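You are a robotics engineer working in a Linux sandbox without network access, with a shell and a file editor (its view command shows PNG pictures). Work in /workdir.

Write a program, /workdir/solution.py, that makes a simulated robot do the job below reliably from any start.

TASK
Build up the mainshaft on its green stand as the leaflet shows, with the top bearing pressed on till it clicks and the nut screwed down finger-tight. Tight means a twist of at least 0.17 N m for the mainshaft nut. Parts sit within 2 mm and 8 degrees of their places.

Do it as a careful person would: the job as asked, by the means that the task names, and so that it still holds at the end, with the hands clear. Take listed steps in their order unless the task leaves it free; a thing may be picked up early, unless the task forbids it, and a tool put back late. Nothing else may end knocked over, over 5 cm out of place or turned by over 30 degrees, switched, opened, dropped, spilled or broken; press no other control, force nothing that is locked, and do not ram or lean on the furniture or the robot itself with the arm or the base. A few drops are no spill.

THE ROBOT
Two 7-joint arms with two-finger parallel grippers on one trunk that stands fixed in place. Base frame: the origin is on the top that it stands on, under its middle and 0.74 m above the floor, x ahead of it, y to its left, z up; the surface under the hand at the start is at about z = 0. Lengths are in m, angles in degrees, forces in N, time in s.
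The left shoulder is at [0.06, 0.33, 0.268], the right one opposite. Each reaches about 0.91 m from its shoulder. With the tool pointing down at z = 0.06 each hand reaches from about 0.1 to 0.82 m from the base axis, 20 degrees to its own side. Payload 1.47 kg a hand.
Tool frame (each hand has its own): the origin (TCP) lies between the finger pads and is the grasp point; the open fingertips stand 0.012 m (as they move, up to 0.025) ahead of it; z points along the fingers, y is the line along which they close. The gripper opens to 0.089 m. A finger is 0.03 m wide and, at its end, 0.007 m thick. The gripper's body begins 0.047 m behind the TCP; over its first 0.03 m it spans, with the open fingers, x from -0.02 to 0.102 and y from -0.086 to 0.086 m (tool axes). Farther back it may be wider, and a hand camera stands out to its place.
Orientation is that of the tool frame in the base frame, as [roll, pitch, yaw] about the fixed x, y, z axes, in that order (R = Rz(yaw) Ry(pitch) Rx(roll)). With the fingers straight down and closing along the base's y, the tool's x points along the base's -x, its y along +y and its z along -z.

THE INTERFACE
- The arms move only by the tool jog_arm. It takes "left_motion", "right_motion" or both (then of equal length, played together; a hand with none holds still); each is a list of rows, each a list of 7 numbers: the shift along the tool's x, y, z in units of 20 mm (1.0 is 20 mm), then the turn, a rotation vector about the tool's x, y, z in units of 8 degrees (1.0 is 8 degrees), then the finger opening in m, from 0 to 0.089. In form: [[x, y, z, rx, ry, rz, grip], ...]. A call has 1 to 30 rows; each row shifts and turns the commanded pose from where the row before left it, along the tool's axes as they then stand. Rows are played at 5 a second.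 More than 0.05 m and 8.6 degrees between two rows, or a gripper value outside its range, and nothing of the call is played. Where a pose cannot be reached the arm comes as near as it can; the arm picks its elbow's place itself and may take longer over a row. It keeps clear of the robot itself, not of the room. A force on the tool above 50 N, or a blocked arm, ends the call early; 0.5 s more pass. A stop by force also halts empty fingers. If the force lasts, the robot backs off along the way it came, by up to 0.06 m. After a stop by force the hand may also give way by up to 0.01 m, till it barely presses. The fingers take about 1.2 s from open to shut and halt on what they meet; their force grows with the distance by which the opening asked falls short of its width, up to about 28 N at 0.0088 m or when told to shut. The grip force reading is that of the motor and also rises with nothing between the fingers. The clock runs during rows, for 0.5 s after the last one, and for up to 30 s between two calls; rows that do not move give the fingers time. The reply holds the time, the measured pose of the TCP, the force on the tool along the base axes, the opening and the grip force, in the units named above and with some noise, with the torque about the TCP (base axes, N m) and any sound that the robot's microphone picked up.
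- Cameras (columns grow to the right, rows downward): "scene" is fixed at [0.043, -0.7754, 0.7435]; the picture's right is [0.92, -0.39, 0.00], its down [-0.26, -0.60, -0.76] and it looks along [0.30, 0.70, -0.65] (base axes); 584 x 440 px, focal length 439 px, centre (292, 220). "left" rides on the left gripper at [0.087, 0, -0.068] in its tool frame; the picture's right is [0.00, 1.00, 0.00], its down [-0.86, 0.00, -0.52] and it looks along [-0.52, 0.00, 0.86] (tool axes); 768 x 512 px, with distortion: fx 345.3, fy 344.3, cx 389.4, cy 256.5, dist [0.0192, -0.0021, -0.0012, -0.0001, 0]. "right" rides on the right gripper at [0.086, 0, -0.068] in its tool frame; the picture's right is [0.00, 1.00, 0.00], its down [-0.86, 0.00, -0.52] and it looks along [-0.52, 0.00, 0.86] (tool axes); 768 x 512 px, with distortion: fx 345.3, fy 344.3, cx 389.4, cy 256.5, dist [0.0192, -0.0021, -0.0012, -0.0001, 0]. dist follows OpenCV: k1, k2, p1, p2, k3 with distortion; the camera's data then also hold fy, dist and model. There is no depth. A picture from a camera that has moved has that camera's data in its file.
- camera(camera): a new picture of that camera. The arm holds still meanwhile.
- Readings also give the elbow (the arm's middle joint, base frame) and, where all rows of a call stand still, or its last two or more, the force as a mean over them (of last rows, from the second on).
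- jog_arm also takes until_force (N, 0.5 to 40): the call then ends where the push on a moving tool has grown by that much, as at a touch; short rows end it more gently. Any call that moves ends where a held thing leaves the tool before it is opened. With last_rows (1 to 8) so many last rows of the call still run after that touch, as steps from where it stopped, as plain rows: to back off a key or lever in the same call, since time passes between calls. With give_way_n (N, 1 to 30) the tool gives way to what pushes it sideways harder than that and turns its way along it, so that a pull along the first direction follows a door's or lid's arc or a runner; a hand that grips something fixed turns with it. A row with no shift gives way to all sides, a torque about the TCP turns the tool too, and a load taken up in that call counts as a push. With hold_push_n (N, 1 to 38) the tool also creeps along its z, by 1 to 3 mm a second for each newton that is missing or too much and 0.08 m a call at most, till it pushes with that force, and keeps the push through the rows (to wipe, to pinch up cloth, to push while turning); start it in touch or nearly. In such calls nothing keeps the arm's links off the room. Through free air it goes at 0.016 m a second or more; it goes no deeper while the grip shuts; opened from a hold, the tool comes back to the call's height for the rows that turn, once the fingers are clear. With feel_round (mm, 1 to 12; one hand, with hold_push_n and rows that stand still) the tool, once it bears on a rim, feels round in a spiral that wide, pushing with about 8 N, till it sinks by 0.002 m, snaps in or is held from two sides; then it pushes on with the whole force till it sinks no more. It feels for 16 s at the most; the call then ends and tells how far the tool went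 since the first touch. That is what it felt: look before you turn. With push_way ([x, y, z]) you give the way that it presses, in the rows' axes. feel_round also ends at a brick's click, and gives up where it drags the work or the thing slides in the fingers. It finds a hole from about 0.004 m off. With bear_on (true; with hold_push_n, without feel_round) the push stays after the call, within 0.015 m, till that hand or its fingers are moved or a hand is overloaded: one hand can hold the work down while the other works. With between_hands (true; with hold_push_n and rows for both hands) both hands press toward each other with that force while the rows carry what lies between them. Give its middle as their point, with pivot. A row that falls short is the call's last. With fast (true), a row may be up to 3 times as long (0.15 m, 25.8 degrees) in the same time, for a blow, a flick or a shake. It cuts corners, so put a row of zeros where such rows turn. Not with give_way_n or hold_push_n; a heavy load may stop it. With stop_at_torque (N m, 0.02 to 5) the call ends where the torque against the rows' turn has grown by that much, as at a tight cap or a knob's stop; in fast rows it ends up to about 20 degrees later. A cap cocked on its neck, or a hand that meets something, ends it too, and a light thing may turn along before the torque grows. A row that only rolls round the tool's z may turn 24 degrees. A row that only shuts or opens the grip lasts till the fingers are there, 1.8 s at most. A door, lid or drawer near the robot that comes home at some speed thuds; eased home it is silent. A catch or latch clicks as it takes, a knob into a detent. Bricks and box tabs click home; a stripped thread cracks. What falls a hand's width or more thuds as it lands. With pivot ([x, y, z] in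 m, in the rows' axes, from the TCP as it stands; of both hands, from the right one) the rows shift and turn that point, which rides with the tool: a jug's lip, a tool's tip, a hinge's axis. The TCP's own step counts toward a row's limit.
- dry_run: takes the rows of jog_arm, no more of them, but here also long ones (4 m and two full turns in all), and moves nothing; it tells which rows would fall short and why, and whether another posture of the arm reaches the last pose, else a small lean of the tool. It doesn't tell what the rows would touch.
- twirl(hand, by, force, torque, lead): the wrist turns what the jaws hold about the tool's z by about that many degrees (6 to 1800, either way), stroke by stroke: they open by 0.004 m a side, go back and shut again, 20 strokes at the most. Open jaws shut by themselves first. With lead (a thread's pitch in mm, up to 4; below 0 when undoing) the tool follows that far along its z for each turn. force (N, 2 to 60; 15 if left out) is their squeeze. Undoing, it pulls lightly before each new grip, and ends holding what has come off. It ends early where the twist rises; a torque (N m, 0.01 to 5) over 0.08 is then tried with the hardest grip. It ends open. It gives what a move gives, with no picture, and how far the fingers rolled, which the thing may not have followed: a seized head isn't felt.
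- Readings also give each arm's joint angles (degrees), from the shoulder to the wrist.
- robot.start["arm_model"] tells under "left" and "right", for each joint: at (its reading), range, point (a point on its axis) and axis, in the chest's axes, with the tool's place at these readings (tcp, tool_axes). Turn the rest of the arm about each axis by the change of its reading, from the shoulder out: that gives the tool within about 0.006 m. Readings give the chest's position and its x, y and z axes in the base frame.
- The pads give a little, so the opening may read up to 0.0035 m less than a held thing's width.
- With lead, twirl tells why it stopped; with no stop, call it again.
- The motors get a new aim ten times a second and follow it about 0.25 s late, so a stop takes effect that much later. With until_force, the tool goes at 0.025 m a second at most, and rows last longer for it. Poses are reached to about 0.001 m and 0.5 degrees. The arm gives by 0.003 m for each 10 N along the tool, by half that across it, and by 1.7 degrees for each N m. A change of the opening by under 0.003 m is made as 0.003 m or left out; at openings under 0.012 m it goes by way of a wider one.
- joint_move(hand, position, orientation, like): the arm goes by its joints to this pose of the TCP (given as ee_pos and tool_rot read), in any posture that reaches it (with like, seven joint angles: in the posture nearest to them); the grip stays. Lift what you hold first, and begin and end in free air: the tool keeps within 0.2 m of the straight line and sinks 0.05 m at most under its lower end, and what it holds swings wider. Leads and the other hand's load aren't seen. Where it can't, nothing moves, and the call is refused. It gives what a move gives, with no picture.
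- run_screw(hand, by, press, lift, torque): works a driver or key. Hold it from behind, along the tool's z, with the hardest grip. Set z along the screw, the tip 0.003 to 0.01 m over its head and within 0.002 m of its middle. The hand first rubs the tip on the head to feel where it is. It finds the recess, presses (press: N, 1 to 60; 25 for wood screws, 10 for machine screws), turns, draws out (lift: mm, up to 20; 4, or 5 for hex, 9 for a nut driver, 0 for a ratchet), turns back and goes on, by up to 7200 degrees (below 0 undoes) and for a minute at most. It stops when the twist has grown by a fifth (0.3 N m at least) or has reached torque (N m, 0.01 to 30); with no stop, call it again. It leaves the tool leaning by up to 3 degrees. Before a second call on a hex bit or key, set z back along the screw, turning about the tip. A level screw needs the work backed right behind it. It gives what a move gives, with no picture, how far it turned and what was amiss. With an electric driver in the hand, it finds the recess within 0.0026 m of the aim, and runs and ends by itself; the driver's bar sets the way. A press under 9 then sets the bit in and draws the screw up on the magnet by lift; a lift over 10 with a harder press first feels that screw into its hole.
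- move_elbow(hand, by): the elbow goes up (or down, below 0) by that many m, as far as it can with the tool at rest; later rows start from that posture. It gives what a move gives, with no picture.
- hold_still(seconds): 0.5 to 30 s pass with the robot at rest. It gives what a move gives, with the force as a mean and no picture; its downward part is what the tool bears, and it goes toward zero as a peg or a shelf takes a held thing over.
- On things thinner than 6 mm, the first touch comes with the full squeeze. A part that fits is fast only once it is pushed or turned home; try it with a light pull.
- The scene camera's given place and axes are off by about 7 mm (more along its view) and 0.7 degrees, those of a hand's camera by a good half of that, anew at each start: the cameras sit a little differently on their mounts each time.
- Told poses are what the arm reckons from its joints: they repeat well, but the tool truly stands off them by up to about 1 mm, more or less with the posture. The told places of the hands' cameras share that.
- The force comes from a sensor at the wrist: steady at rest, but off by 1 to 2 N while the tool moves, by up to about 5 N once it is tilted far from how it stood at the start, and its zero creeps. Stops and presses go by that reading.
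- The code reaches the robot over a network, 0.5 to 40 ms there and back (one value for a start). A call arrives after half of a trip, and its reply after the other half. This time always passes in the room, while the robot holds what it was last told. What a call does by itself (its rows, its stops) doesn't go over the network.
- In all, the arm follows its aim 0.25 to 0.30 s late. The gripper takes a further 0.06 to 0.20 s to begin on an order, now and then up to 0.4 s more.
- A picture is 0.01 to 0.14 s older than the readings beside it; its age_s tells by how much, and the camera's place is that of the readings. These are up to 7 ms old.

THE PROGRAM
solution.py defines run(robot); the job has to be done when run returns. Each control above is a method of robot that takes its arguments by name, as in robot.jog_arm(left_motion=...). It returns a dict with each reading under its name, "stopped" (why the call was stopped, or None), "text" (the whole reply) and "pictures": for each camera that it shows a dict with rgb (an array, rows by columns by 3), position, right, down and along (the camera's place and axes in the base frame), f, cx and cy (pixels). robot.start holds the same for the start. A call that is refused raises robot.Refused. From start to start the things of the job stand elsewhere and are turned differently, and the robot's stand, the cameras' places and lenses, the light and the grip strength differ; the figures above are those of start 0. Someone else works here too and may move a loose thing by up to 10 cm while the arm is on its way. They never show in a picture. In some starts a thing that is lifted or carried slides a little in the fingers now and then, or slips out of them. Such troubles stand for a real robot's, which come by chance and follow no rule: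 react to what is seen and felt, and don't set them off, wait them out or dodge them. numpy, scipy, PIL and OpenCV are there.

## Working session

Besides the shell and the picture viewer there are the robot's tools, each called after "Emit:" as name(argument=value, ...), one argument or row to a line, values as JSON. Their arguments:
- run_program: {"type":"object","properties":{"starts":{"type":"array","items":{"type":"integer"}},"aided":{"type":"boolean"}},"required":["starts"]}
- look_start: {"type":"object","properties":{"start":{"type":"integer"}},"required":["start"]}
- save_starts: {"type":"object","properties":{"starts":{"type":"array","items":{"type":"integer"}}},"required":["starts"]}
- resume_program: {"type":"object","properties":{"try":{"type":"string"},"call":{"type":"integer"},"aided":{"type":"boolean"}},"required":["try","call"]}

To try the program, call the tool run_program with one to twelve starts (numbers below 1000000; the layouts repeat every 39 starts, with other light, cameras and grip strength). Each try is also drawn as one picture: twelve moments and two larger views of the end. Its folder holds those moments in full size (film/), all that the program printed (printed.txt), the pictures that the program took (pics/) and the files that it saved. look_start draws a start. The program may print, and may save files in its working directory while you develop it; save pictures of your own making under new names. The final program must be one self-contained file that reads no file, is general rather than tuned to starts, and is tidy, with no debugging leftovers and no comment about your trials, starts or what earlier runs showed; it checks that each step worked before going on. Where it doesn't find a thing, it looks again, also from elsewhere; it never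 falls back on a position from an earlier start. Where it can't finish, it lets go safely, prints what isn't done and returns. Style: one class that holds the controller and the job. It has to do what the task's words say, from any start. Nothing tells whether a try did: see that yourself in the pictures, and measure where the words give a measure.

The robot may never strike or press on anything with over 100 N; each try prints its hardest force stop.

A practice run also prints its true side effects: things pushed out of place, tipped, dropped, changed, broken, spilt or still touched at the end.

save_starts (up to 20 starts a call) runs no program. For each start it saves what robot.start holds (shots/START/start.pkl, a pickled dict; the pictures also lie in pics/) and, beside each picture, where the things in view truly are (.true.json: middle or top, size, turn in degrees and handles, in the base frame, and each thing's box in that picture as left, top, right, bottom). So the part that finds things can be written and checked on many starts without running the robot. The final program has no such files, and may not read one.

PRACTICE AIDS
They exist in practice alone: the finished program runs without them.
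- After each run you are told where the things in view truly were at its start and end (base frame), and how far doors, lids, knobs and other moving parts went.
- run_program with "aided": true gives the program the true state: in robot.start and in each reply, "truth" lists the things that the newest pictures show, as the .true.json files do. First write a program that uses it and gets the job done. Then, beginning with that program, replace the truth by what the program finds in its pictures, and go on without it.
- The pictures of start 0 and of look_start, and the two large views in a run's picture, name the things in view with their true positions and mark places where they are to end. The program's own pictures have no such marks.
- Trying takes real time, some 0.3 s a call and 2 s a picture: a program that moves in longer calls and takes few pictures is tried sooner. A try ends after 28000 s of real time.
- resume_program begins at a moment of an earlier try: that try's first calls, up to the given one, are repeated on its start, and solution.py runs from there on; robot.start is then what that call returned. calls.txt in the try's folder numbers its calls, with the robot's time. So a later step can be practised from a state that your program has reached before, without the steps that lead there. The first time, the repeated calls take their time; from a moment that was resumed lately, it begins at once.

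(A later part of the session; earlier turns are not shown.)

```bash
cd /workdir; cat src/c4_find.py src/d_grasp.py
```

```text
    # ------------------------------------------------------------- finding things

    def mosaic(self, views, points, measure):
        """What the measure gives for the pictures as they lie on a grid, averaged; and how well each cell is seen."""
        total, weights = 0.0, 0.0
        for view in views:
            flat, seen = self.from_above(view, view.rgb, points)
            weight = seen * np.maximum(self.unit(view.eye - points)[..., 2] - 0.55, 0) ** 2
            if weight.any():
                total, weights = total + weight * measure(view, flat, seen), weights + weight
        return total / (weights + np.full(points.shape[:2], 0.01)), weights

    def find_boards(self):
        def wood(view, flat, _):
            return np.linalg.norm(self.tint(view, cv2.blur(flat, (2, 2)))[..., :2] - WOOD, axis=2) < 0.13

        points = self.bench_grid(0.002, BOARD)
        mask = cv2.morphologyEx((self.mosaic(self.views, points, wood)[0] > 0.5).astype(np.uint8),
                                cv2.MORPH_OPEN, np.ones((7, 7)))
        self.boards = []
        for outline in cv2.findContours(mask, cv2.RETR_EXTERNAL, cv2.CHAIN_APPROX_SIMPLE)[0]:
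            (column, row), sides, angle = cv2.minAreaRect(outline)
            if min(sides) > 80:
                self.boards.append(Record(centre=points[0, 0, :2] + 0.002 * np.array([row, column]), yaw=-angle,
                                          half=0.001 * (np.array(sides[::-1]) + 1)))

    def round_places(self, points):
        """The places on the grid round which the pictures show circular edges, and how clearly; the best first."""
        x, y = np.meshgrid(*[np.arange(-16.0, 17)] * 2)
        square = np.maximum(x * x + y * y, 1)
        rings = [np.exp(-(np.sqrt(square) - radius) ** 2) for radius in np.arange(4, 16, 1.25)]

        def roundness(view, flat, seen):
            field = self.edge_field(flat, faint=0.06) * seen[..., None]
            along, across = cv2.split(field)
            answers = [cv2.filter2D(along, -1, ring * (x * x - y * y) / square / ring.sum())
                       + cv2.filter2D(across, -1, ring * 2 * x * y / square / ring.sum()) for ring in rings]
            return cv2.dilate(np.linalg.norm(np.maximum(answers, 0), axis=0), np.ones((3, 3)))

        votes = cv2.GaussianBlur(self.mosaic(self.views, points, roundness)[0], (0, 0), 1.5)
        peaks = (votes == cv2.dilate(votes, np.ones((11, 11)))) & (votes > 0.15)
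        return sorted(zip(points[peaks], votes[peaks]), key=lambda pair: -pair[1])

    def miscolour(self, part, patches):
        """How far the colour of the part's top is from that of its kind; a glint may have paled it."""
        radius, height, red, blue, darkest, brightest = FACES[part.kind]
        around = np.radians(np.arange(0, 360, 15))[:, None]
        ring = (part.centre + (height / 1000 - KINDS[part.kind].height / 2) * part.axis
                + radius / 1000 * (np.cos(around) * part.mark + np.sin(around) * np.cross(part.axis, part.mark)))
        if self.lies(part):
            ring, red, blue, darkest, brightest = part.centre + 0.2 * (ring - ring.mean(axis=0)), 0, 0, -3, 1
        tints = np.array([np.median(self.tint(p.view, self.sample(p.view.rgb, self.project(p.view, ring))), axis=0)
                          for p in patches])
        paled = np.linspace(0, 1.15, 24)
        allowed = paled >= np.interp(tints[:, 2:], (-0.1, 0.5), (0.65, 0))
        off = np.linalg.norm(tints[:, None, :2] - paled[:, None] * (red, blue), axis=2) + 9 * ~allowed
        glint = 0.7 if len(patches) < 3 else 0
        return (max(np.median(off.min(axis=1)) - 0.08, 0) + 0.5 * max(darkest - np.median(tints[:, 2]), 0)
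                + 0.5 * max(tints[:, 2].min() - brightest - glint, 0))

    def judged(self, part, patches):
        """The part with its score lessened where its colour or its height over the ground is amiss."""
        kind = KINDS[part.kind]
        lowest = part.centre[2] - (kind.height * abs(part.axis[2]) + kind.width * np.hypot(*part.axis[:2])) / 2
        afloat = max(lowest - self.ground_height(part.centre[None])[0] - 0.004 - PEDESTAL * (kind.height < 0.008), -0.005 - lowest, 0)
        part.raw = part.score, self.miscolour(part, patches), afloat  # DEBUG
        part.score = part.score - 40 * afloat - self.miscolour(part, patches)
        return part

    def guesses(self, views, place, kinds):
        """The likeliest fits of parts of these kinds that stand or lean at the place."""
        patches = self.best_patches(views, place, 0.042, 5)
        ground, found = self.ground_height(place[None])[0], []
        for name in kinds if patches else ():
            kind = KINDS[name]
            middle = np.r_[place[:2], ground + kind.height / 2 + 0.007 * (kind.height < 0.008)]
            part = Record(kind=name, centre=middle, axis=UP, mark=np.array([1.0, 0, 0]))
            part = self.fit(part, patches[:3], (0.003, 0.003, 0.002, 0.12, 0.12, 0.3), rounds=4, tries=120)
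            found.append(self.judged(part, patches))
        return [self.refit(part, patches, ((0.002, 0.1), (0.003, 0.25)))
                for part in sorted(found, key=lambda part: -part.score)[:4] if part.score > 0.2]

    def lying_guesses(self, views, place, kinds):
        """The likeliest fits of parts of these kinds that lie on their side at the place."""
        patches, found = self.best_patches(views, place, 0.042, 5), []
        for name in kinds if len(patches) > 1 else ():
            middle = np.r_[place[:2], self.ground_height(place[None])[0] + KINDS[name].width / 2]
            starts = [self.fit(Record(kind=name, centre=middle, axis=axes[:, 0], mark=axes[:, 1]), patches[:3],
                               (0.006, 0.006, 0.001, 0.4, 0.03, 0.2), axes, rounds=4, tries=300)
                      for axes in (self.turn(UP, yaw) for yaw in range(0, 360, 30))]
            found.append(self.refit(max(starts, key=lambda part: part.score), patches, ((0.002, 0.1),)))
        return found

    def refit(self, part, patches, doubts):
        """The best of several fits, one for each doubt about the part's place (m) and lean (radians)."""
        fits = [self.fit(part, patches, (shift, shift, shift, lean, lean, 0.25), self.axes_of(part))
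                for shift, lean in doubts]
        return max((self.judged(fit, patches) for fit in fits), key=lambda fit: fit.score)

    def merit(self, part, roundness):
        """How likely a fit is a real part: less so on the leaflet, by the bench's other work, or where none was."""
        ahead, aside = np.abs(part.centre[:2] - self.stand)
        astray = aside > 0.46 or (part.centre[0] > self.stand[0] and ahead > 0.21 and aside < 0.25)
        refuted = sum(kind == part.kind and np.linalg.norm(place - part.centre) < 0.02 for kind, place in self.refuted)
        return part.score + 0.5 * min(roundness, 0.7) - 0.25 * astray - 0.15 * self.lies(part) - 0.15 * refuted

    def find_parts(self):
        """Finds the parts that are still needed in the pictures of the bench."""
        places = [(place, roundness) for place, roundness in self.round_places(self.bench_grid(0.002, 0.022))
                  if np.linalg.norm(place[:2] - self.stand) > 0.036]
        guesses, self.parts = [], []
        for guess, more in [(self.guesses, 8)] * 3 + [(self.lying_guesses, 20)]:
            sure = [part for part in self.parts if part.score > 0.62 - 0.12 * (part.kind == "hub")]
            kinds = Counter(self.needed) - Counter(part.kind for part in sure)
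            for place, roundness in places[:len(self.needed) + more]:
                if self.stands_apart(place, sure):
                    guesses += [(self.merit(part, roundness), part) for part in guess(self.views, place, kinds)]
            self.parts = []
            for merit, part in sorted(guesses, key=lambda pair: -pair[0]):
                if (merit > 0.45 and self.stands_apart(part.centre, self.parts)
                        and sum(other.kind == part.kind for other in self.parts) < self.needed.count(part.kind)):
                    self.parts.append(part)
        for part in self.parts:
            self.set_level(part)

    @staticmethod
    def lies(part):
        """Whether the part lies on its side."""
        return abs(part.axis[2]) < 0.5

    @staticmethod
    def stands_apart(place, parts):
        return all(np.linalg.norm((place - part.centre)[:2]) > KINDS[part.kind].width / 2 + 0.005 for part in parts)

    def set_level(self, part, eye=None):
        """Takes a part that hardly leans as level, and as resting on the ground or the pedestal just under it."""
        if self.angle(part.axis, UP) < 7:
            part.axis, part.mark = UP, self.unit(part.mark * (1, 1, 0))
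            ground, height = self.ground_height(part.centre[None])[0], KINDS[part.kind].height
            errors = np.array([0, ground, BOARD + PEDESTAL * (height < 0.008)]) + height / 2 - part.centre[2]
            error, ray = errors[np.argmin(np.abs(errors))], UP if eye is None else eye - part.centre
            part.centre = part.centre + (abs(error) < 0.0035) * error * ray / ray[2]

    def find_clutter(self):
        """Marks what else stands on the bench, and the bare places on which a part can be put down."""
        def strange(view, flat, _):
            tint = self.tint(view, flat)
            rough = cv2.blur(np.abs(tint[..., 2] - cv2.blur(tint[..., 2], (3, 3))), (3, 3))
            return (np.linalg.norm(tint[..., :2] - on_board[..., None] * WOOD, axis=2) > 0.12) | (rough > 0.06)

        points = self.bench_grid(0.004, 0.012)
        on_board = self.ground_height(points) > 0
        odd, weights = self.mosaic(self.views, points, strange)
        known = np.minimum(self.room_distance(points), self.post_distance(points, self.part_posts()))
        edges = cv2.morphologyEx(on_board.astype(np.uint8), cv2.MORPH_GRADIENT, np.ones((9, 9))) > 0
        on_plate = (np.abs(points[..., :2] - self.stand) < 0.06).all(axis=-1)
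        other = ndimage.binary_opening((odd > 0.6) & (known > 0.015) & ~edges & ~on_plate, np.ones((2, 2)))
        spots = points[::2, ::2][other[::2, ::2]]
        self.clutter = np.c_[spots[:, :2], np.tile((0.005, 0.085), (len(spots), 1))]
        room = 0.004 * ndimage.distance_transform_edt(np.pad((odd < 0.4) & (weights > 0.05) & ~edges & ~on_plate, 1))
        self.bare = points[::6, ::6][room[1:-1:6, 1:-1:6] > 0.042]
        self.dbg = odd, other, room[1:-1, 1:-1] > 0.042  # DEBUG

    def locate_shaft(self, hand, views):
        """Finds the shaft's tip as this arm reckons it, in its pictures from all sides."""
        tip = Record(kind="tip", centre=np.r_[self.stand, SHAFT_TOP - 0.01], axis=UP, mark=np.array([1.0, 0, 0]))
        patches = [self.patch(Record(**{**vars(view), "blockers": NOTHING}), tip.centre, 0.035) for view in views]
        fits = [self.fit(tip, patches, (0.006, 0.006, 0.0007, 1e-4, 1e-4, 1e-4), tries=300) for _ in range(4)]
        tip = max(fits, key=lambda fit: fit.score)
        print("tip", hand, (tip.centre * 1000).round(1), [round(f.score, 2) for f in fits])  # DEBUG
        if tip.score < 0.33:
            self.arms[hand].grey = None
            raise RuntimeError("the shaft's tip was not found")
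        self.arms[hand].shaft = self.arms[hand].tip = self.stand = tip.centre[:2]
        self.arms[hand].over_shaft = True

    def survey(self):
        """Looks the bench over with both hands; a hand that does so for the first time also checks its camera."""
        if self.stand is None:
            self.find_stand()
        height, self.views = self.random.uniform(0.24, 0.3) if self.views else 0.3, []
        cells = self.bench_grid(0.03, 0.015)[2:-1, 1:-1].reshape(-1, 3)
        for hand, arm in sorted(self.arms.items(), key=lambda item: self.parked(item[0])):
            self.park(HANDS[hand == "left"])
            circle = self.circle_shaft(hand) if arm.grey is None else []
            views = circle + self.look_over(hand, cells[cells[:, 1] * arm.side < 0.04], height, 8)
            if arm.grey is None and len(views) > 2:
                self.calibrate(hand, views, len(circle))
                if circle:
                    self.locate_shaft(hand, circle)
            self.views += views if arm.grey is not None else []
        self.study()
        self.surveyed = True

    def study(self):
        self.find_boards()
        self.find_parts()
        self.find_clutter()

    def sight(self, hand, part, doubts):
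        """Takes a close picture of a part and sets its pose right; a view along its axis doesn't tell its lean."""
        patch = self.patch(self.picture(hand), part.centre, 0.055)
        lean = 0.01 if abs(self.unit(patch.view.eye - part.centre) @ part.axis) > 0.92 else 0.3
        fit = self.refit(part, [patch], [(doubt, min(60 * doubt, lean)) for doubt in doubts])
        self.report_fit("sight", fit, patch)  # DEBUG
        if fit.score < 0.42 - 0.08 * (part.kind == "hub" or self.lies(part)):
            self.refuted.append((part.kind, part.centre))
            raise RuntimeError(f"the {KINDS[part.kind].name} is not where it was seen")
        self.set_level(fit, patch.view.eye)
        vars(part).update(vars(fit))

    def measure_held(self, hand):
        """Finds how the held part sits between the fingers."""
        held, (place, axes) = self.arms[hand].held, self.pose(hand)
        part = Record(kind=held.kind, centre=place + axes @ held.centre, axis=axes @ held.axis, mark=axes @ held.mark)
        view = self.picture(hand)
        view.blockers = NOTHING
        patches = [self.patch(view, part.centre, 0.045)]
        near, *far = [self.fit(part, patches, (shift, 0.0004, shift, 0.008, lean, 0.02), axes)
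                      for shift, lean in ((0.001, 0.03), (0.003, 0.1), (0.006, 0.2), (0.006, 0.2), (0.008, 0.4))]
        far = max(far, key=lambda fit: fit.score)
        fit = far if far.score > near.score + 0.06 else near
        self.report_fit("held%s" % ("" if fit is near else " FAR"), fit, patches[0])  # DEBUG
        if fit.score < 0.3:
            raise RuntimeError(f"the {KINDS[held.kind].name} does not sit well in the fingers")
        ray = self.unit(fit.centre - view.eye)
        centre = fit.centre + (fit is near) * 0.5 * ray * (ray @ (part.centre - fit.centre))
        held.centre, held.mark = axes.T @ (centre - place) * (1, 0, 1), axes.T @ fit.mark
        held.axis = self.unit(axes.T @ fit.axis * (1, abs(axes[:, 1] @ fit.axis) > 0.06, 1))

    def shaft_views(self):
        """Two pictures of the shaft from different sides."""
        hand = min((hand for hand in HANDS if self.arms[hand].over_shaft), key=self.parked)
        arm, views = self.arms[hand], []
        self.park(HANDS[hand == "left"])
        wrist = np.clip(self.joints(hand)[6], -150, 150) + self.random.uniform(-10, 10)
        for angle in wrist - np.sign(wrist) * np.array([0, 130, 65]):
            if len(views) < 2 and self.travel(hand, np.r_[arm.watch[:6], angle]):
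                views.append(self.picture(hand))
        if not views:
            raise RuntimeError("the shaft cannot be looked at")
        heights = np.arange(0.06, SHAFT_TOP - 0.005, 0.004)
        for view in views:
            view.blockers = np.array([(*arm.tip, z) for z in heights]), np.where(heights < SPLINE_TOP, 0.012, 0.0075)
        return views

    def find_on_shaft(self, name, seat):
        """The part of this kind as it is seen on the shaft, at its seat or stuck above it."""
        kind, views, fits = KINDS[name], self.shaft_views(), []
        tip = self.arms[views[0].hand].tip
        play = SHAPES[name][0][0][0] / 1000 - 0.012
        starts = [(seat, 0.0006, 0.03)] + [(z, 0.001, 0.06) for z in np.arange(seat + 0.004, SHAFT_TOP + 0.004, 0.007)]
        starts += [(seat + rise, play / 2, 0.25) for rise in np.arange(0.003, 0.032, 0.002) if play > 0.002]
        for underside, shift, lean in starts:
            part = Record(kind=name, centre=np.r_[tip, underside + kind.height / 2], axis=UP, mark=np.array([1.0, 0, 0]))
            patches = [self.patch(view, part.centre, 0.045) for view in views]
            fit = self.fit(part, patches, (shift, shift, 0.003, lean, lean, 0.3), rounds=7, tries=100 + round(600 * lean))
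            fit.score -= self.miscolour(fit, patches) + 100 * max(seat + kind.height / 2 - 0.003 - fit.centre[2], 0)
            fit.aside = fit.centre[:2] - tip
            fits.append(fit)
        self.dbg = fits  # DEBUG
        best = max(fits, key=lambda fit: fit.score + 0.04 * (fit is fits[0]))
        for view in views: self.report_fit("on shaft %.1f %.1f/%.2f" % (1000 * (best.centre[2] - kind.height / 2 - seat), 1000 * np.linalg.norm(best.aside), fits[0].score), best, self.patch(view, best.centre, 0.04))  # DEBUG
        return best

    def sits(self, part, height):
        """Whether a part on the shaft is level and centred, with its underside no higher than this."""
        return (part.centre[2] - KINDS[part.kind].height / 2 < height + 0.0028 and np.linalg.norm(part.aside) < 0.0025
                and self.angle(part.axis, UP) < 7)
    # ------------------------------------------------------------ choosing grasps

    def ground_height(self, points):
        """Height of the bench, of a board or of the stand's plate under these points."""
        slabs = self.boards + ([Record(centre=self.stand, yaw=0.0, half=0.05)] if self.stand is not None else [])
        height = np.zeros(points.shape[:-1])
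        for slab in slabs:
            local = (points[..., :2] - slab.centre) @ self.turn(UP, slab.yaw)[:2, :2]
            height[(np.abs(local) < slab.half + 0.004).all(axis=-1)] = BOARD + 0.001 * (slab.centre is self.stand)
        return height

    def grasp_pose(self, part, yaw, pitch, spare):
        """The tool pose whose fingers close across the part, or None where the ground is in their way."""
        kind = KINDS[part.kind]
        if self.lies(part):
            bearing = np.degrees(np.arctan2(part.axis[1], part.axis[0]))
            upright, period, point, most = np.eye(3), 180, part.centre - 0.008 * UP, 0.012
        else:
            axis = part.axis * np.sign(part.axis[2])
            upright, point = self.swing(UP, axis), part.centre + (kind.hold - kind.height / 2) * axis
            flat = upright.T @ part.mark
            bearing, period = (np.degrees(np.arctan2(flat[1], flat[0])) + 90, 60) if part.kind == "nut" else (yaw, 1)
            most = 0.6 * (kind.height - kind.hold) + 0.0003
        yaw = bearing + period * round((yaw - bearing) / period)
        axes, reach = upright @ self.down(yaw, pitch), self.tip_reach(kind.width)
        place = point - axes @ (np.clip(pitch * 0.0004, -0.007, 0.007), 0, reach)
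        corners = place + np.array([(x, side * (kind.width / 2 + y), reach) for x in (-0.015, 0, 0.015)
                                    for y in (0.002, 0.005 + spare / 2) for side in (-1, 1)]) @ axes.T
        lift = max(0.0, (self.ground_height(corners) + 0.001 - corners[:, 2]).max())
        return Record(place=place + lift * UP, axes=axes, yaw=yaw, pitch=pitch, spare=spare,
                      cost=abs(pitch) / 60 + 250 * lift) if lift < most else None

    def reach_plans(self, hand, poses, opening, part=None, swivels=(0,), wrists=(0,), back=0.08, ahead=0.003,
                    way=None):
        """Ways for this hand to come straight in to one of these poses, the best first."""
        if not poses:
            return []
        places, axes = np.array([p.place for p in poses]), np.array([p.axes for p in poses])
        ways = self.unit(UP - axes[:, :, 2]) if way is None else np.tile(way, (len(poses), 1))
        near, soft, own = np.full((3, len(poses)), 1.0)
        for distance in (0, 0.015, 0.04, back / 2, back) + (-ahead / 2, -ahead) * bool(ahead > 0.09):
            balls, radii = self.hand_balls(hand, places + distance * ways, axes, opening, with_load=False)
            gaps = np.minimum(self.room_distance(balls), self.post_distance(balls, self.part_posts(part))) - radii
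            bulk = radii > 0.01
            gaps[:, bulk] = np.minimum(gaps[:, bulk], balls[:, bulk, 2] - radii[bulk] - BOARD)
            if distance < 0 or (way is not None and part is not None):
                gaps[:, len(BODY_BALLS):] = 1
            near = np.minimum(near, gaps.min(axis=1))
            soft = np.minimum(soft, (self.post_distance(balls, self.clutter) - radii).min(axis=1))
            own = np.minimum(own, (self.body_distance(balls) - radii).min(axis=1))
        kept = np.flatnonzero(near > 0.002)
        if not len(kept):
            return []
        q, index = self.postures(hand, places[kept], axes[kept], swivels, wrists)
        index = kept[index]
        hover, gap = q, np.full(len(q), 1.0)
        for distance in np.linspace(-ahead, back, 4):
            if not len(q):
                return []
            hover, valid = self.solve(hand, places[index] + distance * ways[index], axes[index], hover, rounds=6)
            gap = np.minimum(gap, self.clearance(hand, hover, opening))
            valid &= gap > 0.003
            q, hover, gap, index = q[valid], hover[valid], gap[valid], index[valid]
        plans = []
        for posture, above, room, i in zip(q, hover, gap, index):
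            cost = (poses[i].cost + 2 * np.exp(-near[i] / 0.004) + 3 * np.exp(-room / 0.012)
                    + 60 * np.clip(0.01 - soft[i], 0, 0.03) + 150 * max(0.022 - own[i], 0) + max(posture[1], 0) / 100
                    + abs(posture[2]) / 80 + abs(posture[4]) / 200 + abs(posture[6]) / 1000
                    + np.maximum(np.abs(posture[[3, 4, 6]]) - (168, 100, 140), 0).sum() / 30)
            plans.append(Record(**{**vars(poses[i]), "cost": cost}, hand=hand, hover=above, way=ways[i], back=back,
                                opening=opening))
        return sorted(plans, key=lambda plan: plan.cost)

    def grasp_plans(self, part):
        """Ways to take a part, the best first; awkward ones are only sought where plain ones fail."""
        width = KINDS[part.kind].width
        pitches = (-50, -42, -58) if self.lies(part) else (0, 8, 15, -15, -28, -40, -55)
        steep = () if self.lies(part) else (-48, -62, -70)
        self.free_ahead = part.centre[0] + width / 2 + 0.018
        plans = []
        for some, swivels, wrists, spare, good in (
                (pitches[:1], (0,), (0,), 0.018, 0.6), (pitches[1:], (0,), (0, -70, 70), 0.018, 1.8),
                (pitches + steep, (-30, 30, -60, 60), (0, -90, 90), 0.018, 2.8),
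                (pitches + steep, (0, -45, 45), (0,), 0.007, 0)):
            poses = [self.grasp_pose(part, yaw, pitch, spare) for yaw in range(0, 360, 15) for pitch in some]
            poses = list({(round(pose.yaw) % 360, pose.pitch): pose for pose in poses if pose}.values())
            for hand, arm in self.arms.items():
                if arm.grey is not None and np.linalg.norm((part.centre - arm.point[0])[:2]) < 0.8:
                    for plan in self.reach_plans(hand, poses, width + spare, part, swivels, wrists):
                        plan.cost += (0.3 * (plan.pitch != 0) + 0.5 * (not arm.over_shaft) + 1.0 * (spare < 0.01)
                                      + self.random.uniform(0, self.mishaps))
                        plans.append(plan)
            plans.sort(key=lambda plan: plan.cost)
            if plans and plans[0].cost < good:
                break
        return plans

    def level_poses(self, held, middle, yaws):
        """Tool poses that hold the part level with its middle at this point."""
        poses = []
        for yaw in yaws:
            axes = self.swing(self.down(yaw) @ held.axis, UP) @ self.down(yaw)
            poses.append(Record(place=middle - axes @ held.centre, axes=axes, cost=0.0))
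        return poses

    def shaft_plans(self, hand, held, low):
        """Ways to lower a held part onto the shaft, down to this height of its middle."""
        arm = self.arms[hand]
        poses = self.level_poses(held, np.r_[arm.shaft, SHAFT_TOP + 0.004], range(0, 360, 20))
        for swivels in ((0,), (-30, 30, -60, 60)):
            plans = self.reach_plans(hand, poses, 0.05, swivels=swivels, back=0.05, ahead=SHAFT_TOP - low, way=UP)
            if plans:
                break
        for plan in plans:
            plan.cost += max(abs(plan.hover[6]) - 60, 0) / 50 + np.abs(plan.hover - self.joints(hand)).max() / 300
        return sorted(plans, key=lambda plan: plan.cost)
```

```bash
cd /workdir; cat src/e_job.py
```

```text
    # ------------------------------------------------------------ handling parts

    def go_to(self, plans, purpose):
        """Takes a hand to the start of the first of these plans that works, and returns that plan."""
        tried = []
        for plan in plans:
            hand = plan.hand
            if len(tried) < 12 and all(other.hand != hand or np.abs(plan.hover - other.hover).max() > 25
                                       or abs(plan.axes[2, 0] - other.axes[2, 0]) > 0.1 for other in tried):
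                tried.append(plan)
                there = self.park(HANDS[hand == "left"]) and self.travel(hand, plan.hover)
                self.arms[hand].way_out = None
                self.check_hold(hand)
                rows = self.rows(hand, plan.place, plan.axes, plan.opening, 0.01) if there else []
                if there and not self.robot.dry_run(**{hand + "_motion": rows[:30]}).get(hand + " hand would fall short"):
                    self.arms[hand].way_out = self.arms[hand].aim
                    return plan
                print("no way", there, hand, plan.hover.round())  # DEBUG
        raise RuntimeError(f"no way was found to {purpose}")

    def withdraw(self, hand):
        """Takes the hand straight back to where it came in from."""
        arm = self.arms[hand]
        if arm.way_out is not None:
            self.move(hand, arm.way_out[0], stride=0.025)
            arm.way_out = None

    def holds(self, hand):
        """Whether the fingers are shut on something as wide as the held part."""
        width = KINDS[self.arms[hand].held.kind].width
        return self.state[hand + "_grasp_force"] > 10 and abs(self.state[hand + "_gripper_width"] - width) < 0.0045

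    def check_hold(self, hand):
        held = self.arms[hand].held
        if held is not None and not self.holds(hand):
            raise RuntimeError(f"the {KINDS[held.kind].name} slipped out of the fingers")

    def let_go(self, hand, spare=0.012):
        arm = self.arms[hand]
        self.move(hand, opening=KINDS[arm.held.kind].width + spare)
        arm.held = None

    def approach(self, plan, part):
        """Closes in on a part under the camera's eye; returns the grasp, or None where the plan no longer fits."""
        kind = KINDS[part.kind]
        for back, doubts in ((0.035, (0.002, 0.004, 0.006, 0.009, 0.009)), (0.012, (0.001, 0.002, 0.004))):
            before = part.centre
            self.sight(plan.hand, part, doubts)
            pose = self.grasp_pose(part, plan.yaw, plan.pitch, plan.spare)
            if (pose is None or np.linalg.norm(part.centre - before) > 1.2 * doubts[-1] + 0.001
                    or np.linalg.norm(pose.place - plan.place) > 0.008 or np.abs(pose.axes - plan.axes).max() > 0.15):
                return None
            above = pose.place + (back + kind.height - kind.hold) * plan.way
            if not self.move(plan.hand, above, pose.axes, plan.opening, stride=0.025):
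                return None
        return pose

    def close_on(self, hand, part, pose):
        """Feels its way down round the part and shuts the fingers; tells whether they hold it."""
        kind, arm = KINDS[part.kind], self.arms[hand]
        growth = self.tip_reach(kind.width) - self.tip_reach(arm.opening)
        thin = kind.height < 0.008 and part.centre[2] - self.ground_height(part.centre[None])[0] < kind.height
        if not self.move(hand, pose.place - thin * (growth + 0.004) * UP, stride=0.01, until_force=5):
            self.report("touch %.1f" % (1000 * (arm.aim[0][2] - pose.place[2])), hand)  # DEBUG
            if self.pose(hand)[0][2] > pose.place[2] + 0.004:
                return False
            self.move(hand, arm.aim[0] + (growth + 0.0005) * UP)
        self.move(hand, opening=kind.width - 0.012)
        place, axes = self.pose(hand)
        axis = axes.T @ part.axis * (1, 0, 1)
        arm.held = Record(kind=part.kind, centre=axes.T @ (part.centre - place) * (1, 0, 1),
                          axis=-np.sign(axis[2]) * self.unit(axis), mark=axes.T @ part.mark)
        self.report("closed", hand)  # DEBUG
        return self.holds(hand)

    def take(self, part):
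        """Picks a part up from the bench; returns the hand that holds it."""
        name = KINDS[part.kind].name
        for _ in range(5):
            plan = self.go_to(self.grasp_plans(part), "the " + name)
            hand, arm = plan.hand, self.arms[plan.hand]
            print("plan", hand, plan.yaw, plan.pitch, plan.spare, round(plan.cost, 2), plan.hover.round())  # DEBUG
            pose = self.approach(plan, part)
            if (pose and self.close_on(hand, part, pose)
                    and self.move(hand, arm.aim[0] + 0.02 * plan.way, stride=0.01) and self.holds(hand)):
                self.parts = [other for other in self.parts if other is not part]
                self.withdraw(hand)
                self.check_hold(hand)
                return hand
            if arm.held is not None:
                self.move(hand, pose.place, stride=0.01, until_force=3)
                self.let_go(hand, plan.spare)
            self.withdraw(hand)
        raise RuntimeError(f"the {name} could not be picked up")

    def put_down(self, hand):
        """Stands the held part on a bare place from which it can be taken to the shaft."""
        arm, held = self.arms[hand], self.arms[hand].held
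        kind = KINDS[held.kind]
        pitch = np.degrees(np.arctan2(-held.axis[0], -held.axis[2]))
        spots = self.bare[self.post_distance(self.bare, self.part_posts()) > 0.035]
        detour = (np.linalg.norm((spots - arm.aim[0])[:, :2], axis=1)
                  + 2 * np.abs(np.linalg.norm(spots[:, :2] - self.stand, axis=1) - 0.2))
        for spot in spots[np.argsort(detour)]:
            part = Record(kind=held.kind, centre=np.r_[spot[:2], self.ground_height(spot[None])[0] + kind.height / 2],
                          axis=UP, mark=np.array([1.0, 0, 0]), score=1.0)
            poses = [Record(place=part.centre + 0.008 * UP - axes @ held.centre, axes=axes, cost=0.0)
                     for axes in (self.down(yaw, np.clip(pitch, -72, 22)) for yaw in range(0, 360, 20))]
            self.free_ahead = 0.0
            plans = self.reach_plans(hand, poses, kind.width + 0.012, wrists=(0, -70, 70), way=UP)
            if plans and plans[0].cost < 1.5 and any(
                    self.arms[plan.hand].over_shaft and plan.pitch == 0 and plan.cost < 1.2 for plan in self.grasp_plans(part)):
                break
        else:
            raise RuntimeError(f"there is no room to put the {kind.name} down")
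        plan = self.go_to(plans, f"put the {kind.name} down")
        self.move(hand, plan.place + 0.015 * UP, plan.axes, stride=0.02)
        self.move(hand, plan.place - 0.014 * UP, stride=0.005, until_force=3)
        self.report("put down pitch %.0f" % pitch, hand)  # DEBUG
        self.move(hand, arm.aim[0] + 0.001 * UP)
        flat = arm.aim[1] @ (0, 1, 0)
        part.mark = self.unit(np.cross(flat, UP))
        self.let_go(hand)
        self.withdraw(hand)
        self.parts.append(part)

    # ------------------------------------------------------------ work at the shaft

    def on_shaft(self, hand, underside, axes=None):
        """Where the TCP stands when the held part is on the shaft with its underside at this height."""
        arm = self.arms[hand]
        axes = arm.aim[1] if axes is None else axes
        return np.r_[arm.shaft, underside + KINDS[arm.held.kind].height / 2] - axes @ arm.held.centre

    def underside(self, hand):
        """The height of the held part's underside."""
        place, axes = self.pose(hand)
        held = self.arms[hand].held
        return (place + axes @ held.centre)[2] - KINDS[held.kind].height / 2

    @staticmethod
    def deepest(held, seat):
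        """The lowest height to which the palm lets a held part's underside go down the shaft."""
        lean, slope, depth = -held.axis[0], -held.axis[2], held.centre[2] + PALM
        if depth * lean - (0.02 + held.centre[0]) * slope > 0.016:
            return seat - 0.002
        room = min((depth - 0.008 * abs(lean)) / slope - 0.004, 0.07)
        return max(seat - 0.002, SHAFT_TOP - room - KINDS[held.kind].height / 2)

    def hang_over_shaft(self, hand, seat):
        """Brings the held part over the shaft, level and centred; tells whether its hold allows that."""
        arm, held = self.arms[hand], self.arms[hand].held
        for _ in range(3):
            low = self.deepest(held, seat) + KINDS[held.kind].height / 2
            plans = self.shaft_plans(hand, held, low) if arm.over_shaft and -0.92 < held.axis[0] < 0.53 else []
            if not plans:
                return False
            self.go_to(plans, "the shaft")
            centre, axis = held.centre, held.axis
            self.measure_held(hand)
            if np.linalg.norm(held.centre - centre) < 0.005 and self.angle(held.axis, axis) < 5:
                break
        axes = self.swing(arm.aim[1] @ held.axis, UP) @ arm.aim[1]
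        self.move_exactly(hand, self.on_shaft(hand, SHAFT_TOP + 0.004, axes), axes)
        self.check_hold(hand)
        return True

    def centre_by_touch(self, hand):
        """Touches the shaft's thread with four sides of the held part's bore, and takes the middle."""
        arm, held = self.arms[hand], self.arms[hand].held
        play = min(ring[0] for ring in SHAPES[held.kind][0]) / 1000 - 0.008 - 0.0015 * (held.kind in SPLINED)
        if play < 0.002:
            return True
        if not self.move(hand, self.on_shaft(hand, 0.191), stride=0.005, until_force=4):
            return False
        across = arm.aim[1][:, 1]
        for way in (np.cross(across, UP), across):
            middle, touches = self.on_shaft(hand, 0.191), []
            for side in (way, -way):
                self.move(hand, middle + max(play - 0.003, 0) * side, stride=0.01)
                if self.move(hand, middle + (play + 0.005) * side, stride=0.0008, until_force=2.5):
                    return False
                self.check_hold(hand)
                touches.append((self.pose(hand)[0] - middle) @ way)
                self.report("gauge %.2f" % (touches[-1] * 1000), hand)  # DEBUG
            print("    GAUGE %s %s shift %.2f play %.2f/%.2f" % (held.kind, hand, 500 * sum(touches), 500 * (touches[0] - touches[1]), play * 1000))  # DEBUG
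            arm.shaft = arm.shaft + 0.4 * np.mean(touches) * way[:2]
            held.centre = held.centre - 0.6 * np.mean(touches) * (arm.aim[1].T @ way)
        self.move(hand, self.on_shaft(hand, 0.191), stride=0.01)
        return True

    def lower(self, hand, seat):
        """Lowers the held part as far as the palm allows, or till it touches; tells whether it is past all steps."""
        held = self.arms[hand].held
        deepest = self.deepest(held, seat)
        self.move(hand, self.on_shaft(hand, deepest), stride=0.0025, until_force=4)
        self.report(f"lower {deepest*1000:.1f} -> {self.underside(hand)*1000:.1f}", hand)  # DEBUG
        self.check_hold(hand)
        if deepest < 0.12:
            return self.underside(hand) < seat + 0.0045
        return self.underside(hand) < max(CATCHES.get(held.kind, seat), SPLINE_TOP - 0.012) + 0.004

    def mesh_splines(self, hand, seat):
        """Feels at three angles how deep the part sinks on the pointed splines, and turns it to the gaps."""
        first, heights, gap = self.arms[hand].aim[1], [self.underside(hand)], 0.0
        for trial, twist in enumerate((20, -20, 0, 3, -3)):
            if trial == 2:
                gap = np.degrees(np.angle(-np.array(heights) @ np.exp(2j * np.pi * np.array([0, 1, -1]) / 3))) / 6
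            self.move(hand, self.on_shaft(hand, SPLINE_TOP + 0.004))
            axes = self.turn(UP, gap + twist) @ first
            self.move_exactly(hand, self.on_shaft(hand, SPLINE_TOP + 0.004, axes), axes)
            if self.lower(hand, seat):
                return True
            heights.append(self.underside(hand))
        return False

    def feel_in(self, hand, seat):
        """Lets the held part feel for the shaft's middle where it has caught on a step."""
        arm, height = self.arms[hand], self.underside(hand)
        self.note(self.robot.jog_arm(**{hand + "_motion": [[0, 0, 0, 0, 0, 0, arm.opening]] * 3}, hold_push_n=4,
                                     feel_round=3, push_way=(arm.aim[1].T @ -UP).tolist()))
        self.report(f"felt -> {self.underside(hand)*1000:.1f}", hand)  # DEBUG
        arm.aim = (self.pose(hand)[0], arm.aim[1])
        self.check_hold(hand)
        if self.underside(hand) < height - 0.002:
            arm.held.centre += arm.aim[1].T @ ((self.on_shaft(hand, 0) - arm.aim[0]) * (1, 1, 0))
        return self.lower(hand, seat)

    def lead_down(self, hand, seat):
        """Leads the held part from over the shaft past its steps; tells whether it got there."""
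        name = self.arms[hand].held.kind
        if not self.centre_by_touch(hand):
            return False
        if seat <= SPLINE_TOP:
            self.move_exactly(hand, self.on_shaft(hand, 0.19 if name == "bearing" else SPLINE_TOP + 0.003))
        self.peek(hand)  # DEBUG
        through = self.lower(hand, seat)
        for _ in range(2):
            if not through and name in SPLINED and self.underside(hand) < SPLINE_TOP + 0.005:
                through = self.mesh_splines(hand, seat)
            if not through:
                through = self.feel_in(hand, seat)
        if through and SHAPES[name][0][0][0] > 15:
            self.move_exactly(hand, self.on_shaft(hand, self.underside(hand)))
            self.peek(hand)  # DEBUG
        return through

    def slip_on(self, hand, seat):
        """Slips the held part onto the shaft, or else puts it down for a better hold."""
        for _ in range(3):
            if not self.hang_over_shaft(hand, seat):
                break
            if self.lead_down(hand, seat):
                self.on_the_shaft = True
                self.let_go(hand)
                self.withdraw(hand)
                return
            self.withdraw(hand)
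        self.put_down(hand)

    def hand_at_shaft(self, opening):
        """Brings an empty hand over the shaft with its fingers straight down, and returns it."""
        hands = sorted((hand for hand in HANDS if self.arms[hand].over_shaft), key=self.parked)
        plan = self.go_to([plan for hand in hands for plan in self.shaft_plans(hand, EMPTY, 0.185)[:20]], "the shaft")
        self.move_exactly(plan.hand, np.r_[self.arms[plan.hand].shaft, SHAFT_TOP + 0.035], plan.axes)
        self.move(plan.hand, opening=opening)
        return plan.hand

    def take_off(self, part):
        """Takes hold of a part that has stuck on the shaft and lifts it off; returns the hand, or None.

        Deep down the hand has to lean, so that the palm passes the shaft; it can then lead the part to its seat.
        """
        kind, done = KINDS[part.kind], STEPS[:len(STEPS) - len(self.needed)]
        floor = max([STEPS[0][1]] + [seat + top / 1000 for name, seat in done for _, outer, _, top in SHAPES[name][0]
                                     if outer / 1000 > kind.width / 2 - 0.0015])
        corner = np.r_[part.centre[:2], max(part.centre[2] - min(kind.height / 2 + 0.003, 0.007), floor + 0.0015)]
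        opening, poses = min(kind.width + 0.026, WIDE), []
        for yaw in range(0, 360, 15):
            for pitch in (0, 41, 47, 53):
                axes = self.down(yaw, pitch)
                lean = self.angle(part.axis, -axes[:, 2])
                if lean < 64:
                    poses.append(Record(place=corner - axes @ (0.014 * (pitch > 0), 0, self.tip_reach(kind.width)), axes=axes,
                                        cost=(pitch > 0) * (0.5 + abs(lean - 45) / 20) + 6 * abs(axes[:, 1] @ part.axis)))
        back = SHAFT_TOP + 0.03 - part.centre[2] + kind.height / 2
        plans = [plan for hand in HANDS if self.arms[hand].over_shaft
                 for plan in self.reach_plans(hand, poses, opening, part, (0, -30, 30), (0, -70, 70), back, way=UP)]
        plan = self.go_to(sorted(plans, key=lambda plan: plan.cost), f"the {kind.name} on the shaft")
        hand, arm = plan.hand, self.arms[plan.hand]
        print("take off", hand, (plan.axes.T @ part.axis).round(2), plan.axes[2, 0].round(2), round(plan.cost, 2), plan.hover.round())  # DEBUG
        self.move(hand, opening=opening)
        if self.close_on(hand, part, plan) and self.move(hand, arm.way_out[0], stride=0.005, until_force=12) and self.holds(hand):
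            self.on_the_shaft = False
            return hand
        if arm.held is not None:
            self.let_go(hand)
        self.withdraw(hand)
        return None

    def press_bearing(self):
        """Presses the bearing home with both fingertips."""
        hand = self.hand_at_shaft(0.023)
        arm = self.arms[hand]
        top = CATCHES["bearing"] + KINDS["bearing"].height + self.tip_reach(arm.opening)
        self.move(hand, np.r_[arm.shaft, top - 0.008], stride=0.005, until_force=5)
        self.report("on bearing", hand)  # DEBUG
        self.sounds = ""
        for force in (26, 32, 38) if self.pose(hand)[0][2] < top + 0.004 else ():
            if "snap" not in self.sounds:
                self.note(self.robot.jog_arm(**{hand + "_motion": [[0, 0, 0, 0, 0, 0, arm.opening]] * 15}, hold_push_n=force))
                self.report("pressed", hand)  # DEBUG
                arm.aim = (self.pose(hand)[0], arm.aim[1])
        for _ in range(2):
            self.move(hand, arm.aim[0] + 0.008 * UP)
        self.withdraw(hand)
        if "snap" not in self.sounds:
            raise RuntimeError("the bearing did not click home")

    def tighten_nut(self, nut):
        """Screws the nut down till it is tight."""
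        kind = KINDS["nut"]
        hand = self.hand_at_shaft(kind.width + 0.014)
        arm = self.arms[hand]
        height = np.clip(nut.centre[2] - kind.height / 2, STEPS[-1][1], CATCHES["nut"]) + kind.hold
        self.move(hand, np.r_[arm.shaft, height + self.tip_reach(kind.width)], stride=0.01, until_force=5)
        tight = False
        for _ in range(5):
            self.note(self.robot.twirl(hand=hand, by=1080, lead=NUT_PITCH, torque=NUT_TORQUE, force=20))
            self.report("twirl", hand)  # DEBUG
            tight = "torque" in (self.state["stopped"] or "")
            arm.aim = self.pose(hand)
            self.move(hand, opening=kind.width + 0.014)
            axes = self.chain(hand, np.r_[self.joints(hand)[:6], 0])[3][0]
            if tight or not self.move(hand, np.r_[arm.shaft, arm.aim[0][2]], self.swing(axes[:, 2], -UP) @ axes):
                break
        self.withdraw(hand)
        if not tight:
            raise RuntimeError("the nut did not come tight")

    def see_home(self, name, seat):
        """Makes sure that the part on the shaft has got to its seat; else takes it off and tries anew."""
        part = self.find_on_shaft(name, seat)
        if not self.sits(part, CATCHES.get(name, seat)):
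            hand = self.take_off(part)
            if hand is not None:
                self.slip_on(hand, seat)
            return False
        if name in CATCHES:
            self.press_bearing() if name == "bearing" else self.tighten_nut(part)
            if not self.sits(self.find_on_shaft(name, seat), seat):
                raise RuntimeError(f"the {KINDS[name].name} is not down on its seat")
        return True

    # ------------------------------------------------------------------- the job

    def fetch(self, name):
        """Picks up a part of this kind; returns the hand that holds it."""
        found = [part for part in self.parts if part.kind == name]
        if not found:
            raise RuntimeError(f"the {KINDS[name].name} was not found")
        return self.take(max(found, key=lambda part: part.score))

    def clear_stand(self):
        """Moves away parts that lie so near the shaft that the stack would hang over them."""
        for part in list(self.parts):
            if np.linalg.norm(part.centre[:2] - self.stand) < 0.075:
                self.put_down(self.take(part))

    def do_step(self, name, seat):
        """Does one step of the leaflet, taking it up again where an earlier attempt broke off."""
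        if not self.surveyed:
            self.survey()
        if self.on_the_shaft is None:
            missed = sum(part.kind == name for part in self.parts) < self.needed.count(name)
            self.on_the_shaft = bool(self.find_on_shaft(name, seat).score > (0.25 if missed else 0.55))
        if not self.stack_top and not self.on_the_shaft:
            self.clear_stand()
        for _ in range(6):
            if not self.on_the_shaft:
                self.slip_on(self.fetch(name), seat)
            if self.on_the_shaft and self.see_home(name, seat):
                self.stack_top, self.on_the_shaft = max(self.stack_top, seat + KINDS[name].height), False
                self.needed.remove(name)
                return
        raise RuntimeError(f"the {KINDS[name].name} does not go onto its seat")

    def recover(self):
        """Frees both hands safely after a mishap."""
        for hand, arm in self.arms.items():
            arm.aim = self.pose(hand)
            if arm.held is not None:
                aside = np.linalg.norm(arm.aim[0][:2] - self.stand)
                if self.holds(hand) and (aside > 0.03 or self.underside(hand) > SHAFT_TOP - 0.003):
                    self.withdraw(hand)
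                    with suppress(RuntimeError, self.robot.Refused):
                        self.put_down(hand)
            if arm.held is not None:
                if np.linalg.norm(self.pose(hand)[0][:2] - self.stand) < 0.06:
                    self.on_the_shaft = None
                self.let_go(hand)
            self.withdraw(hand)
        self.surveyed = bool(self.on_the_shaft)

    def build(self):
        """Goes through the leaflet's steps and folds the arms away."""
        while self.needed and self.mishaps < 7:
            name, seat = STEPS[-len(self.needed)]
            print("==", name, self.state["time"])  # DEBUG
            try:
                self.do_step(name, seat)
                self.mishaps = 0
            except (RuntimeError, self.robot.Refused) as why:
                print(f"Mishap: {why}.")
                self.mishaps += 1
                self.recover()
        for hand in HANDS:
            self.park(hand)
        if self.needed:
            print("Not done: " + ", ".join(KINDS[name].name for name in self.needed) + ".")
        else:
            print("The mainshaft is built up, with the bearing pressed home and the nut tight.")


def run(robot):
    MainshaftBuilder(robot).build()
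```

```bash
cd /workdir; cat dev/x4.py; cat dev/lg2.sh; ls runs | tail -15; ls runs/029_start116 | head -30
```

```text
# ---- logged job
import pickle, time, builtins
_LOG=open('log.txt','w')
def print(*a,**k): builtins.print(*a,file=_LOG,flush=True)
np.set_printoptions(suppress=True,precision=1,linewidth=220)
class X(MainshaftBuilder):
    def report(s,tag,h):
        r=s.state; st=r['stopped']
        if st: st='TOUCH' if 'as much as was asked' in st else st
        ex=[l for l in r['text'].split('\n') if not any(l.startswith(k) for k in ('time','left_','right_','chest','left joints','right joints','stopped','hardest','stops so'))]
        print(' ',tag,h[0],' '.join('%.1f'%(v*1000) for v in r[h+'_ee_pos']),st or '','F',r[h+'_force'],r[h+'_torque'][2],'w',r[h+'_gripper_width'],r[h+'_grasp_force'],ex or '')
    def peek(s,h):
        if 'truth' not in s.robot.start: return
        import sys,os; sys.path.insert(0,'/workdir/dev'); import truth as TR
        S=TR.shaft(int(os.getcwd().split('start')[-1])); held=s.arms[h].held; p,R=s.pose(h)
        T=[t for t in s.robot.camera(camera=h)['truth'] if TR.SHORT.get(t['name'])==held.kind and t['centre'][2]>0.06 and abs(t['centre'][2]-p[2])<0.05]
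        for t in T:
            d=np.r_[np.array(t['centre'][:2])-S,t['centre'][2]-(p+R@held.centre)[2]]*1000
            print('     PEEK',held.kind,h[0],'off',d,'tool xy',(R.T@(d*(1,1,0)))[:2],'tilt',t['tilt'],'yaw',t['yaw'])
    def note(s,r):
        if r['stopped'] and 'as much as was asked' not in r['stopped']: print('  STOP',r['time'],r['stopped'])
        h=[l for l in r['text'].splitlines() if l.startswith('heard')]
        if h: print('  ',h,r['time'])
        return MainshaftBuilder.note(s,r)
    def report_fit(s,tag,f,p):
        v=p.view; c=s.project(v,f.centre); R=int(min(345*0.05/max((f.centre-v.eye)@v.axes[2],0.05),200))
        lo=np.clip(c-R,0,(760,500)).astype(int); w=Record(**vars(v)); w.rgb=v.rgb[lo[1]:lo[1]+2*R,lo[0]:lo[0]+2*R].copy(); w.centre=v.centre-lo
        s.fits.append((tag,dict(vars(f)),dict(vars(w)),s.state['time']))
        print('  #%d'%(len(s.fits)-1),tag,f.kind,f.centre*1000,'tilt %.0f score %.2f'%(s.angle(f.axis,UP),f.score))
    def study(s):
        s.surveys.append(dict(views=[dict(vars(v)) for v in s.views],stand=s.stand,needed=list(s.needed),stack_top=s.stack_top,arms={h:dict(mount=a.mount,grey=a.grey,shaft=a.shaft,over_shaft=a.over_shaft) for h,a in s.arms.items()}))
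        MainshaftBuilder.study(s)
        print('survey',len(s.views),'views',s.state['time'],{h:(a.over_shaft,a.mount*1000) for h,a in s.arms.items()},len(s.boards),'boards')
        print('  '+'; '.join('%s %.0f %.0f %.0f t%.0f %.2f'%(p.kind,*p.centre*1000,s.angle(p.axis,UP),p.score) for p in s.parts))
    def measure_held(s,h):
        held=s.arms[h].held; a,b=held.centre,held.axis
        MainshaftBuilder.measure_held(s,h)
        print('     held',a*1000,'->',held.centre*1000,'pitch %.1f -> %.1f'%tuple(np.degrees(np.arctan2(-v[0],-v[2])) for v in (b,held.axis)))
    def checkpoint(s,tag):
        d={k:v for k,v in vars(s).items() if k not in('robot','views','fits','surveys','dbg','state')}
        d['arms']={h:dict(vars(a),held=a.held and vars(a.held)) for h,a in s.arms.items()}; d['parts']=[vars(p) for p in s.parts]; d['boards']=[vars(p) for p in s.boards]
        pickle.dump(d,open('ck_%07.1f_%s.pkl'%(s.state['time'],tag),'wb'))
    def do_step(s,name,seat):
        s.checkpoint('step_'+name); return MainshaftBuilder.do_step(s,name,seat)
    def lead_down(s,h,seat):
        s.checkpoint('lead_'+s.arms[h].held.kind); return MainshaftBuilder.lead_down(s,h,seat)
def restore(robot,f,cls=None):
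    x=(cls or X).__new__(cls or X); d=pickle.load(open(f,'rb')); vars(x).update(d); x.robot=robot; x.state=robot.start; x.views=[]; x.fits=[]; x.surveys=[]
    x.arms={h:Record(**dict(a,held=a['held'] and Record(**a['held']))) for h,a in d['arms'].items()}; x.parts=[Record(**p) for p in d['parts']]; x.boards=[Record(**p) for p in d['boards']]
    return x
def run(robot):
    x=X(robot); x.fits=[]; x.surveys=[]; t0=time.time()
    try: x.build()
    finally:
        print('real',round(time.time()-t0),'sim',x.state['time'])
        pickle.dump(dict(fits=x.fits,surveys=x.surveys[:3]),open('log.pkl','wb'))
        builtins.print('needed',x.needed)
grep -v -e gauge -e GAUGE -e PEEK -e ' sight ' -e closed -e 'STOP.*sank' -e ' held ' $1 | awk '/on shaft/{if(n++%2)next} {print}' | sed 's/stopped in row . (.* hand): //; s/; the commanded pose is now the measured one//; s/it sank and bears again, or is held from two sides/SANK/; s/np.float64//g; s/the .* tool went since the first touch//; s/ F \[.*//; s/{.left.*}//' | cut -c1-${2:-150}
027_start28
027_start33
028_start28
029_start100
029_start104
029_start106
029_start113
029_start116
029_start79
029_start80
029_start82
029_start87
029_start88
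029_start91
029_start99
calls.txt
ck_00000.0_step_copper.pkl
ck_00126.3_lead_copper.pkl
ck_00153.7_step_needle.pkl
ck_00179.1_lead_needle.pkl
ck_00209.2_step_red.pkl
ck_00227.4_lead_red.pkl
ck_00273.0_step_red.pkl
ck_00289.9_step_red.pkl
ck_00307.2_step_red.pkl
ck_00324.5_step_red.pkl
ck_00338.4_step_brass.pkl
ck_00359.4_lead_brass.pkl
ck_00389.8_step_hub.pkl
ck_00407.1_lead_hub.pkl
ck_00431.2_step_shift.pkl
ck_00452.3_lead_shift.pkl
ck_00480.6_step_brass.pkl
ck_00496.9_lead_brass.pkl
ck_00527.4_step_needle.pkl
ck_00600.3_step_needle.pkl
ck_00745.5_lead_needle.pkl
ck_00773.7_step_blue.pkl
ck_00791.4_lead_blue.pkl
ck_00823.4_step_yellow.pkl
ck_00847.3_lead_yellow.pkl
ck_00890.8_step_spacer.pkl
ck_00917.8_lead_spacer.pkl
ck_00946.4_step_green.pkl
ck_00968.4_lead_green.pkl
```

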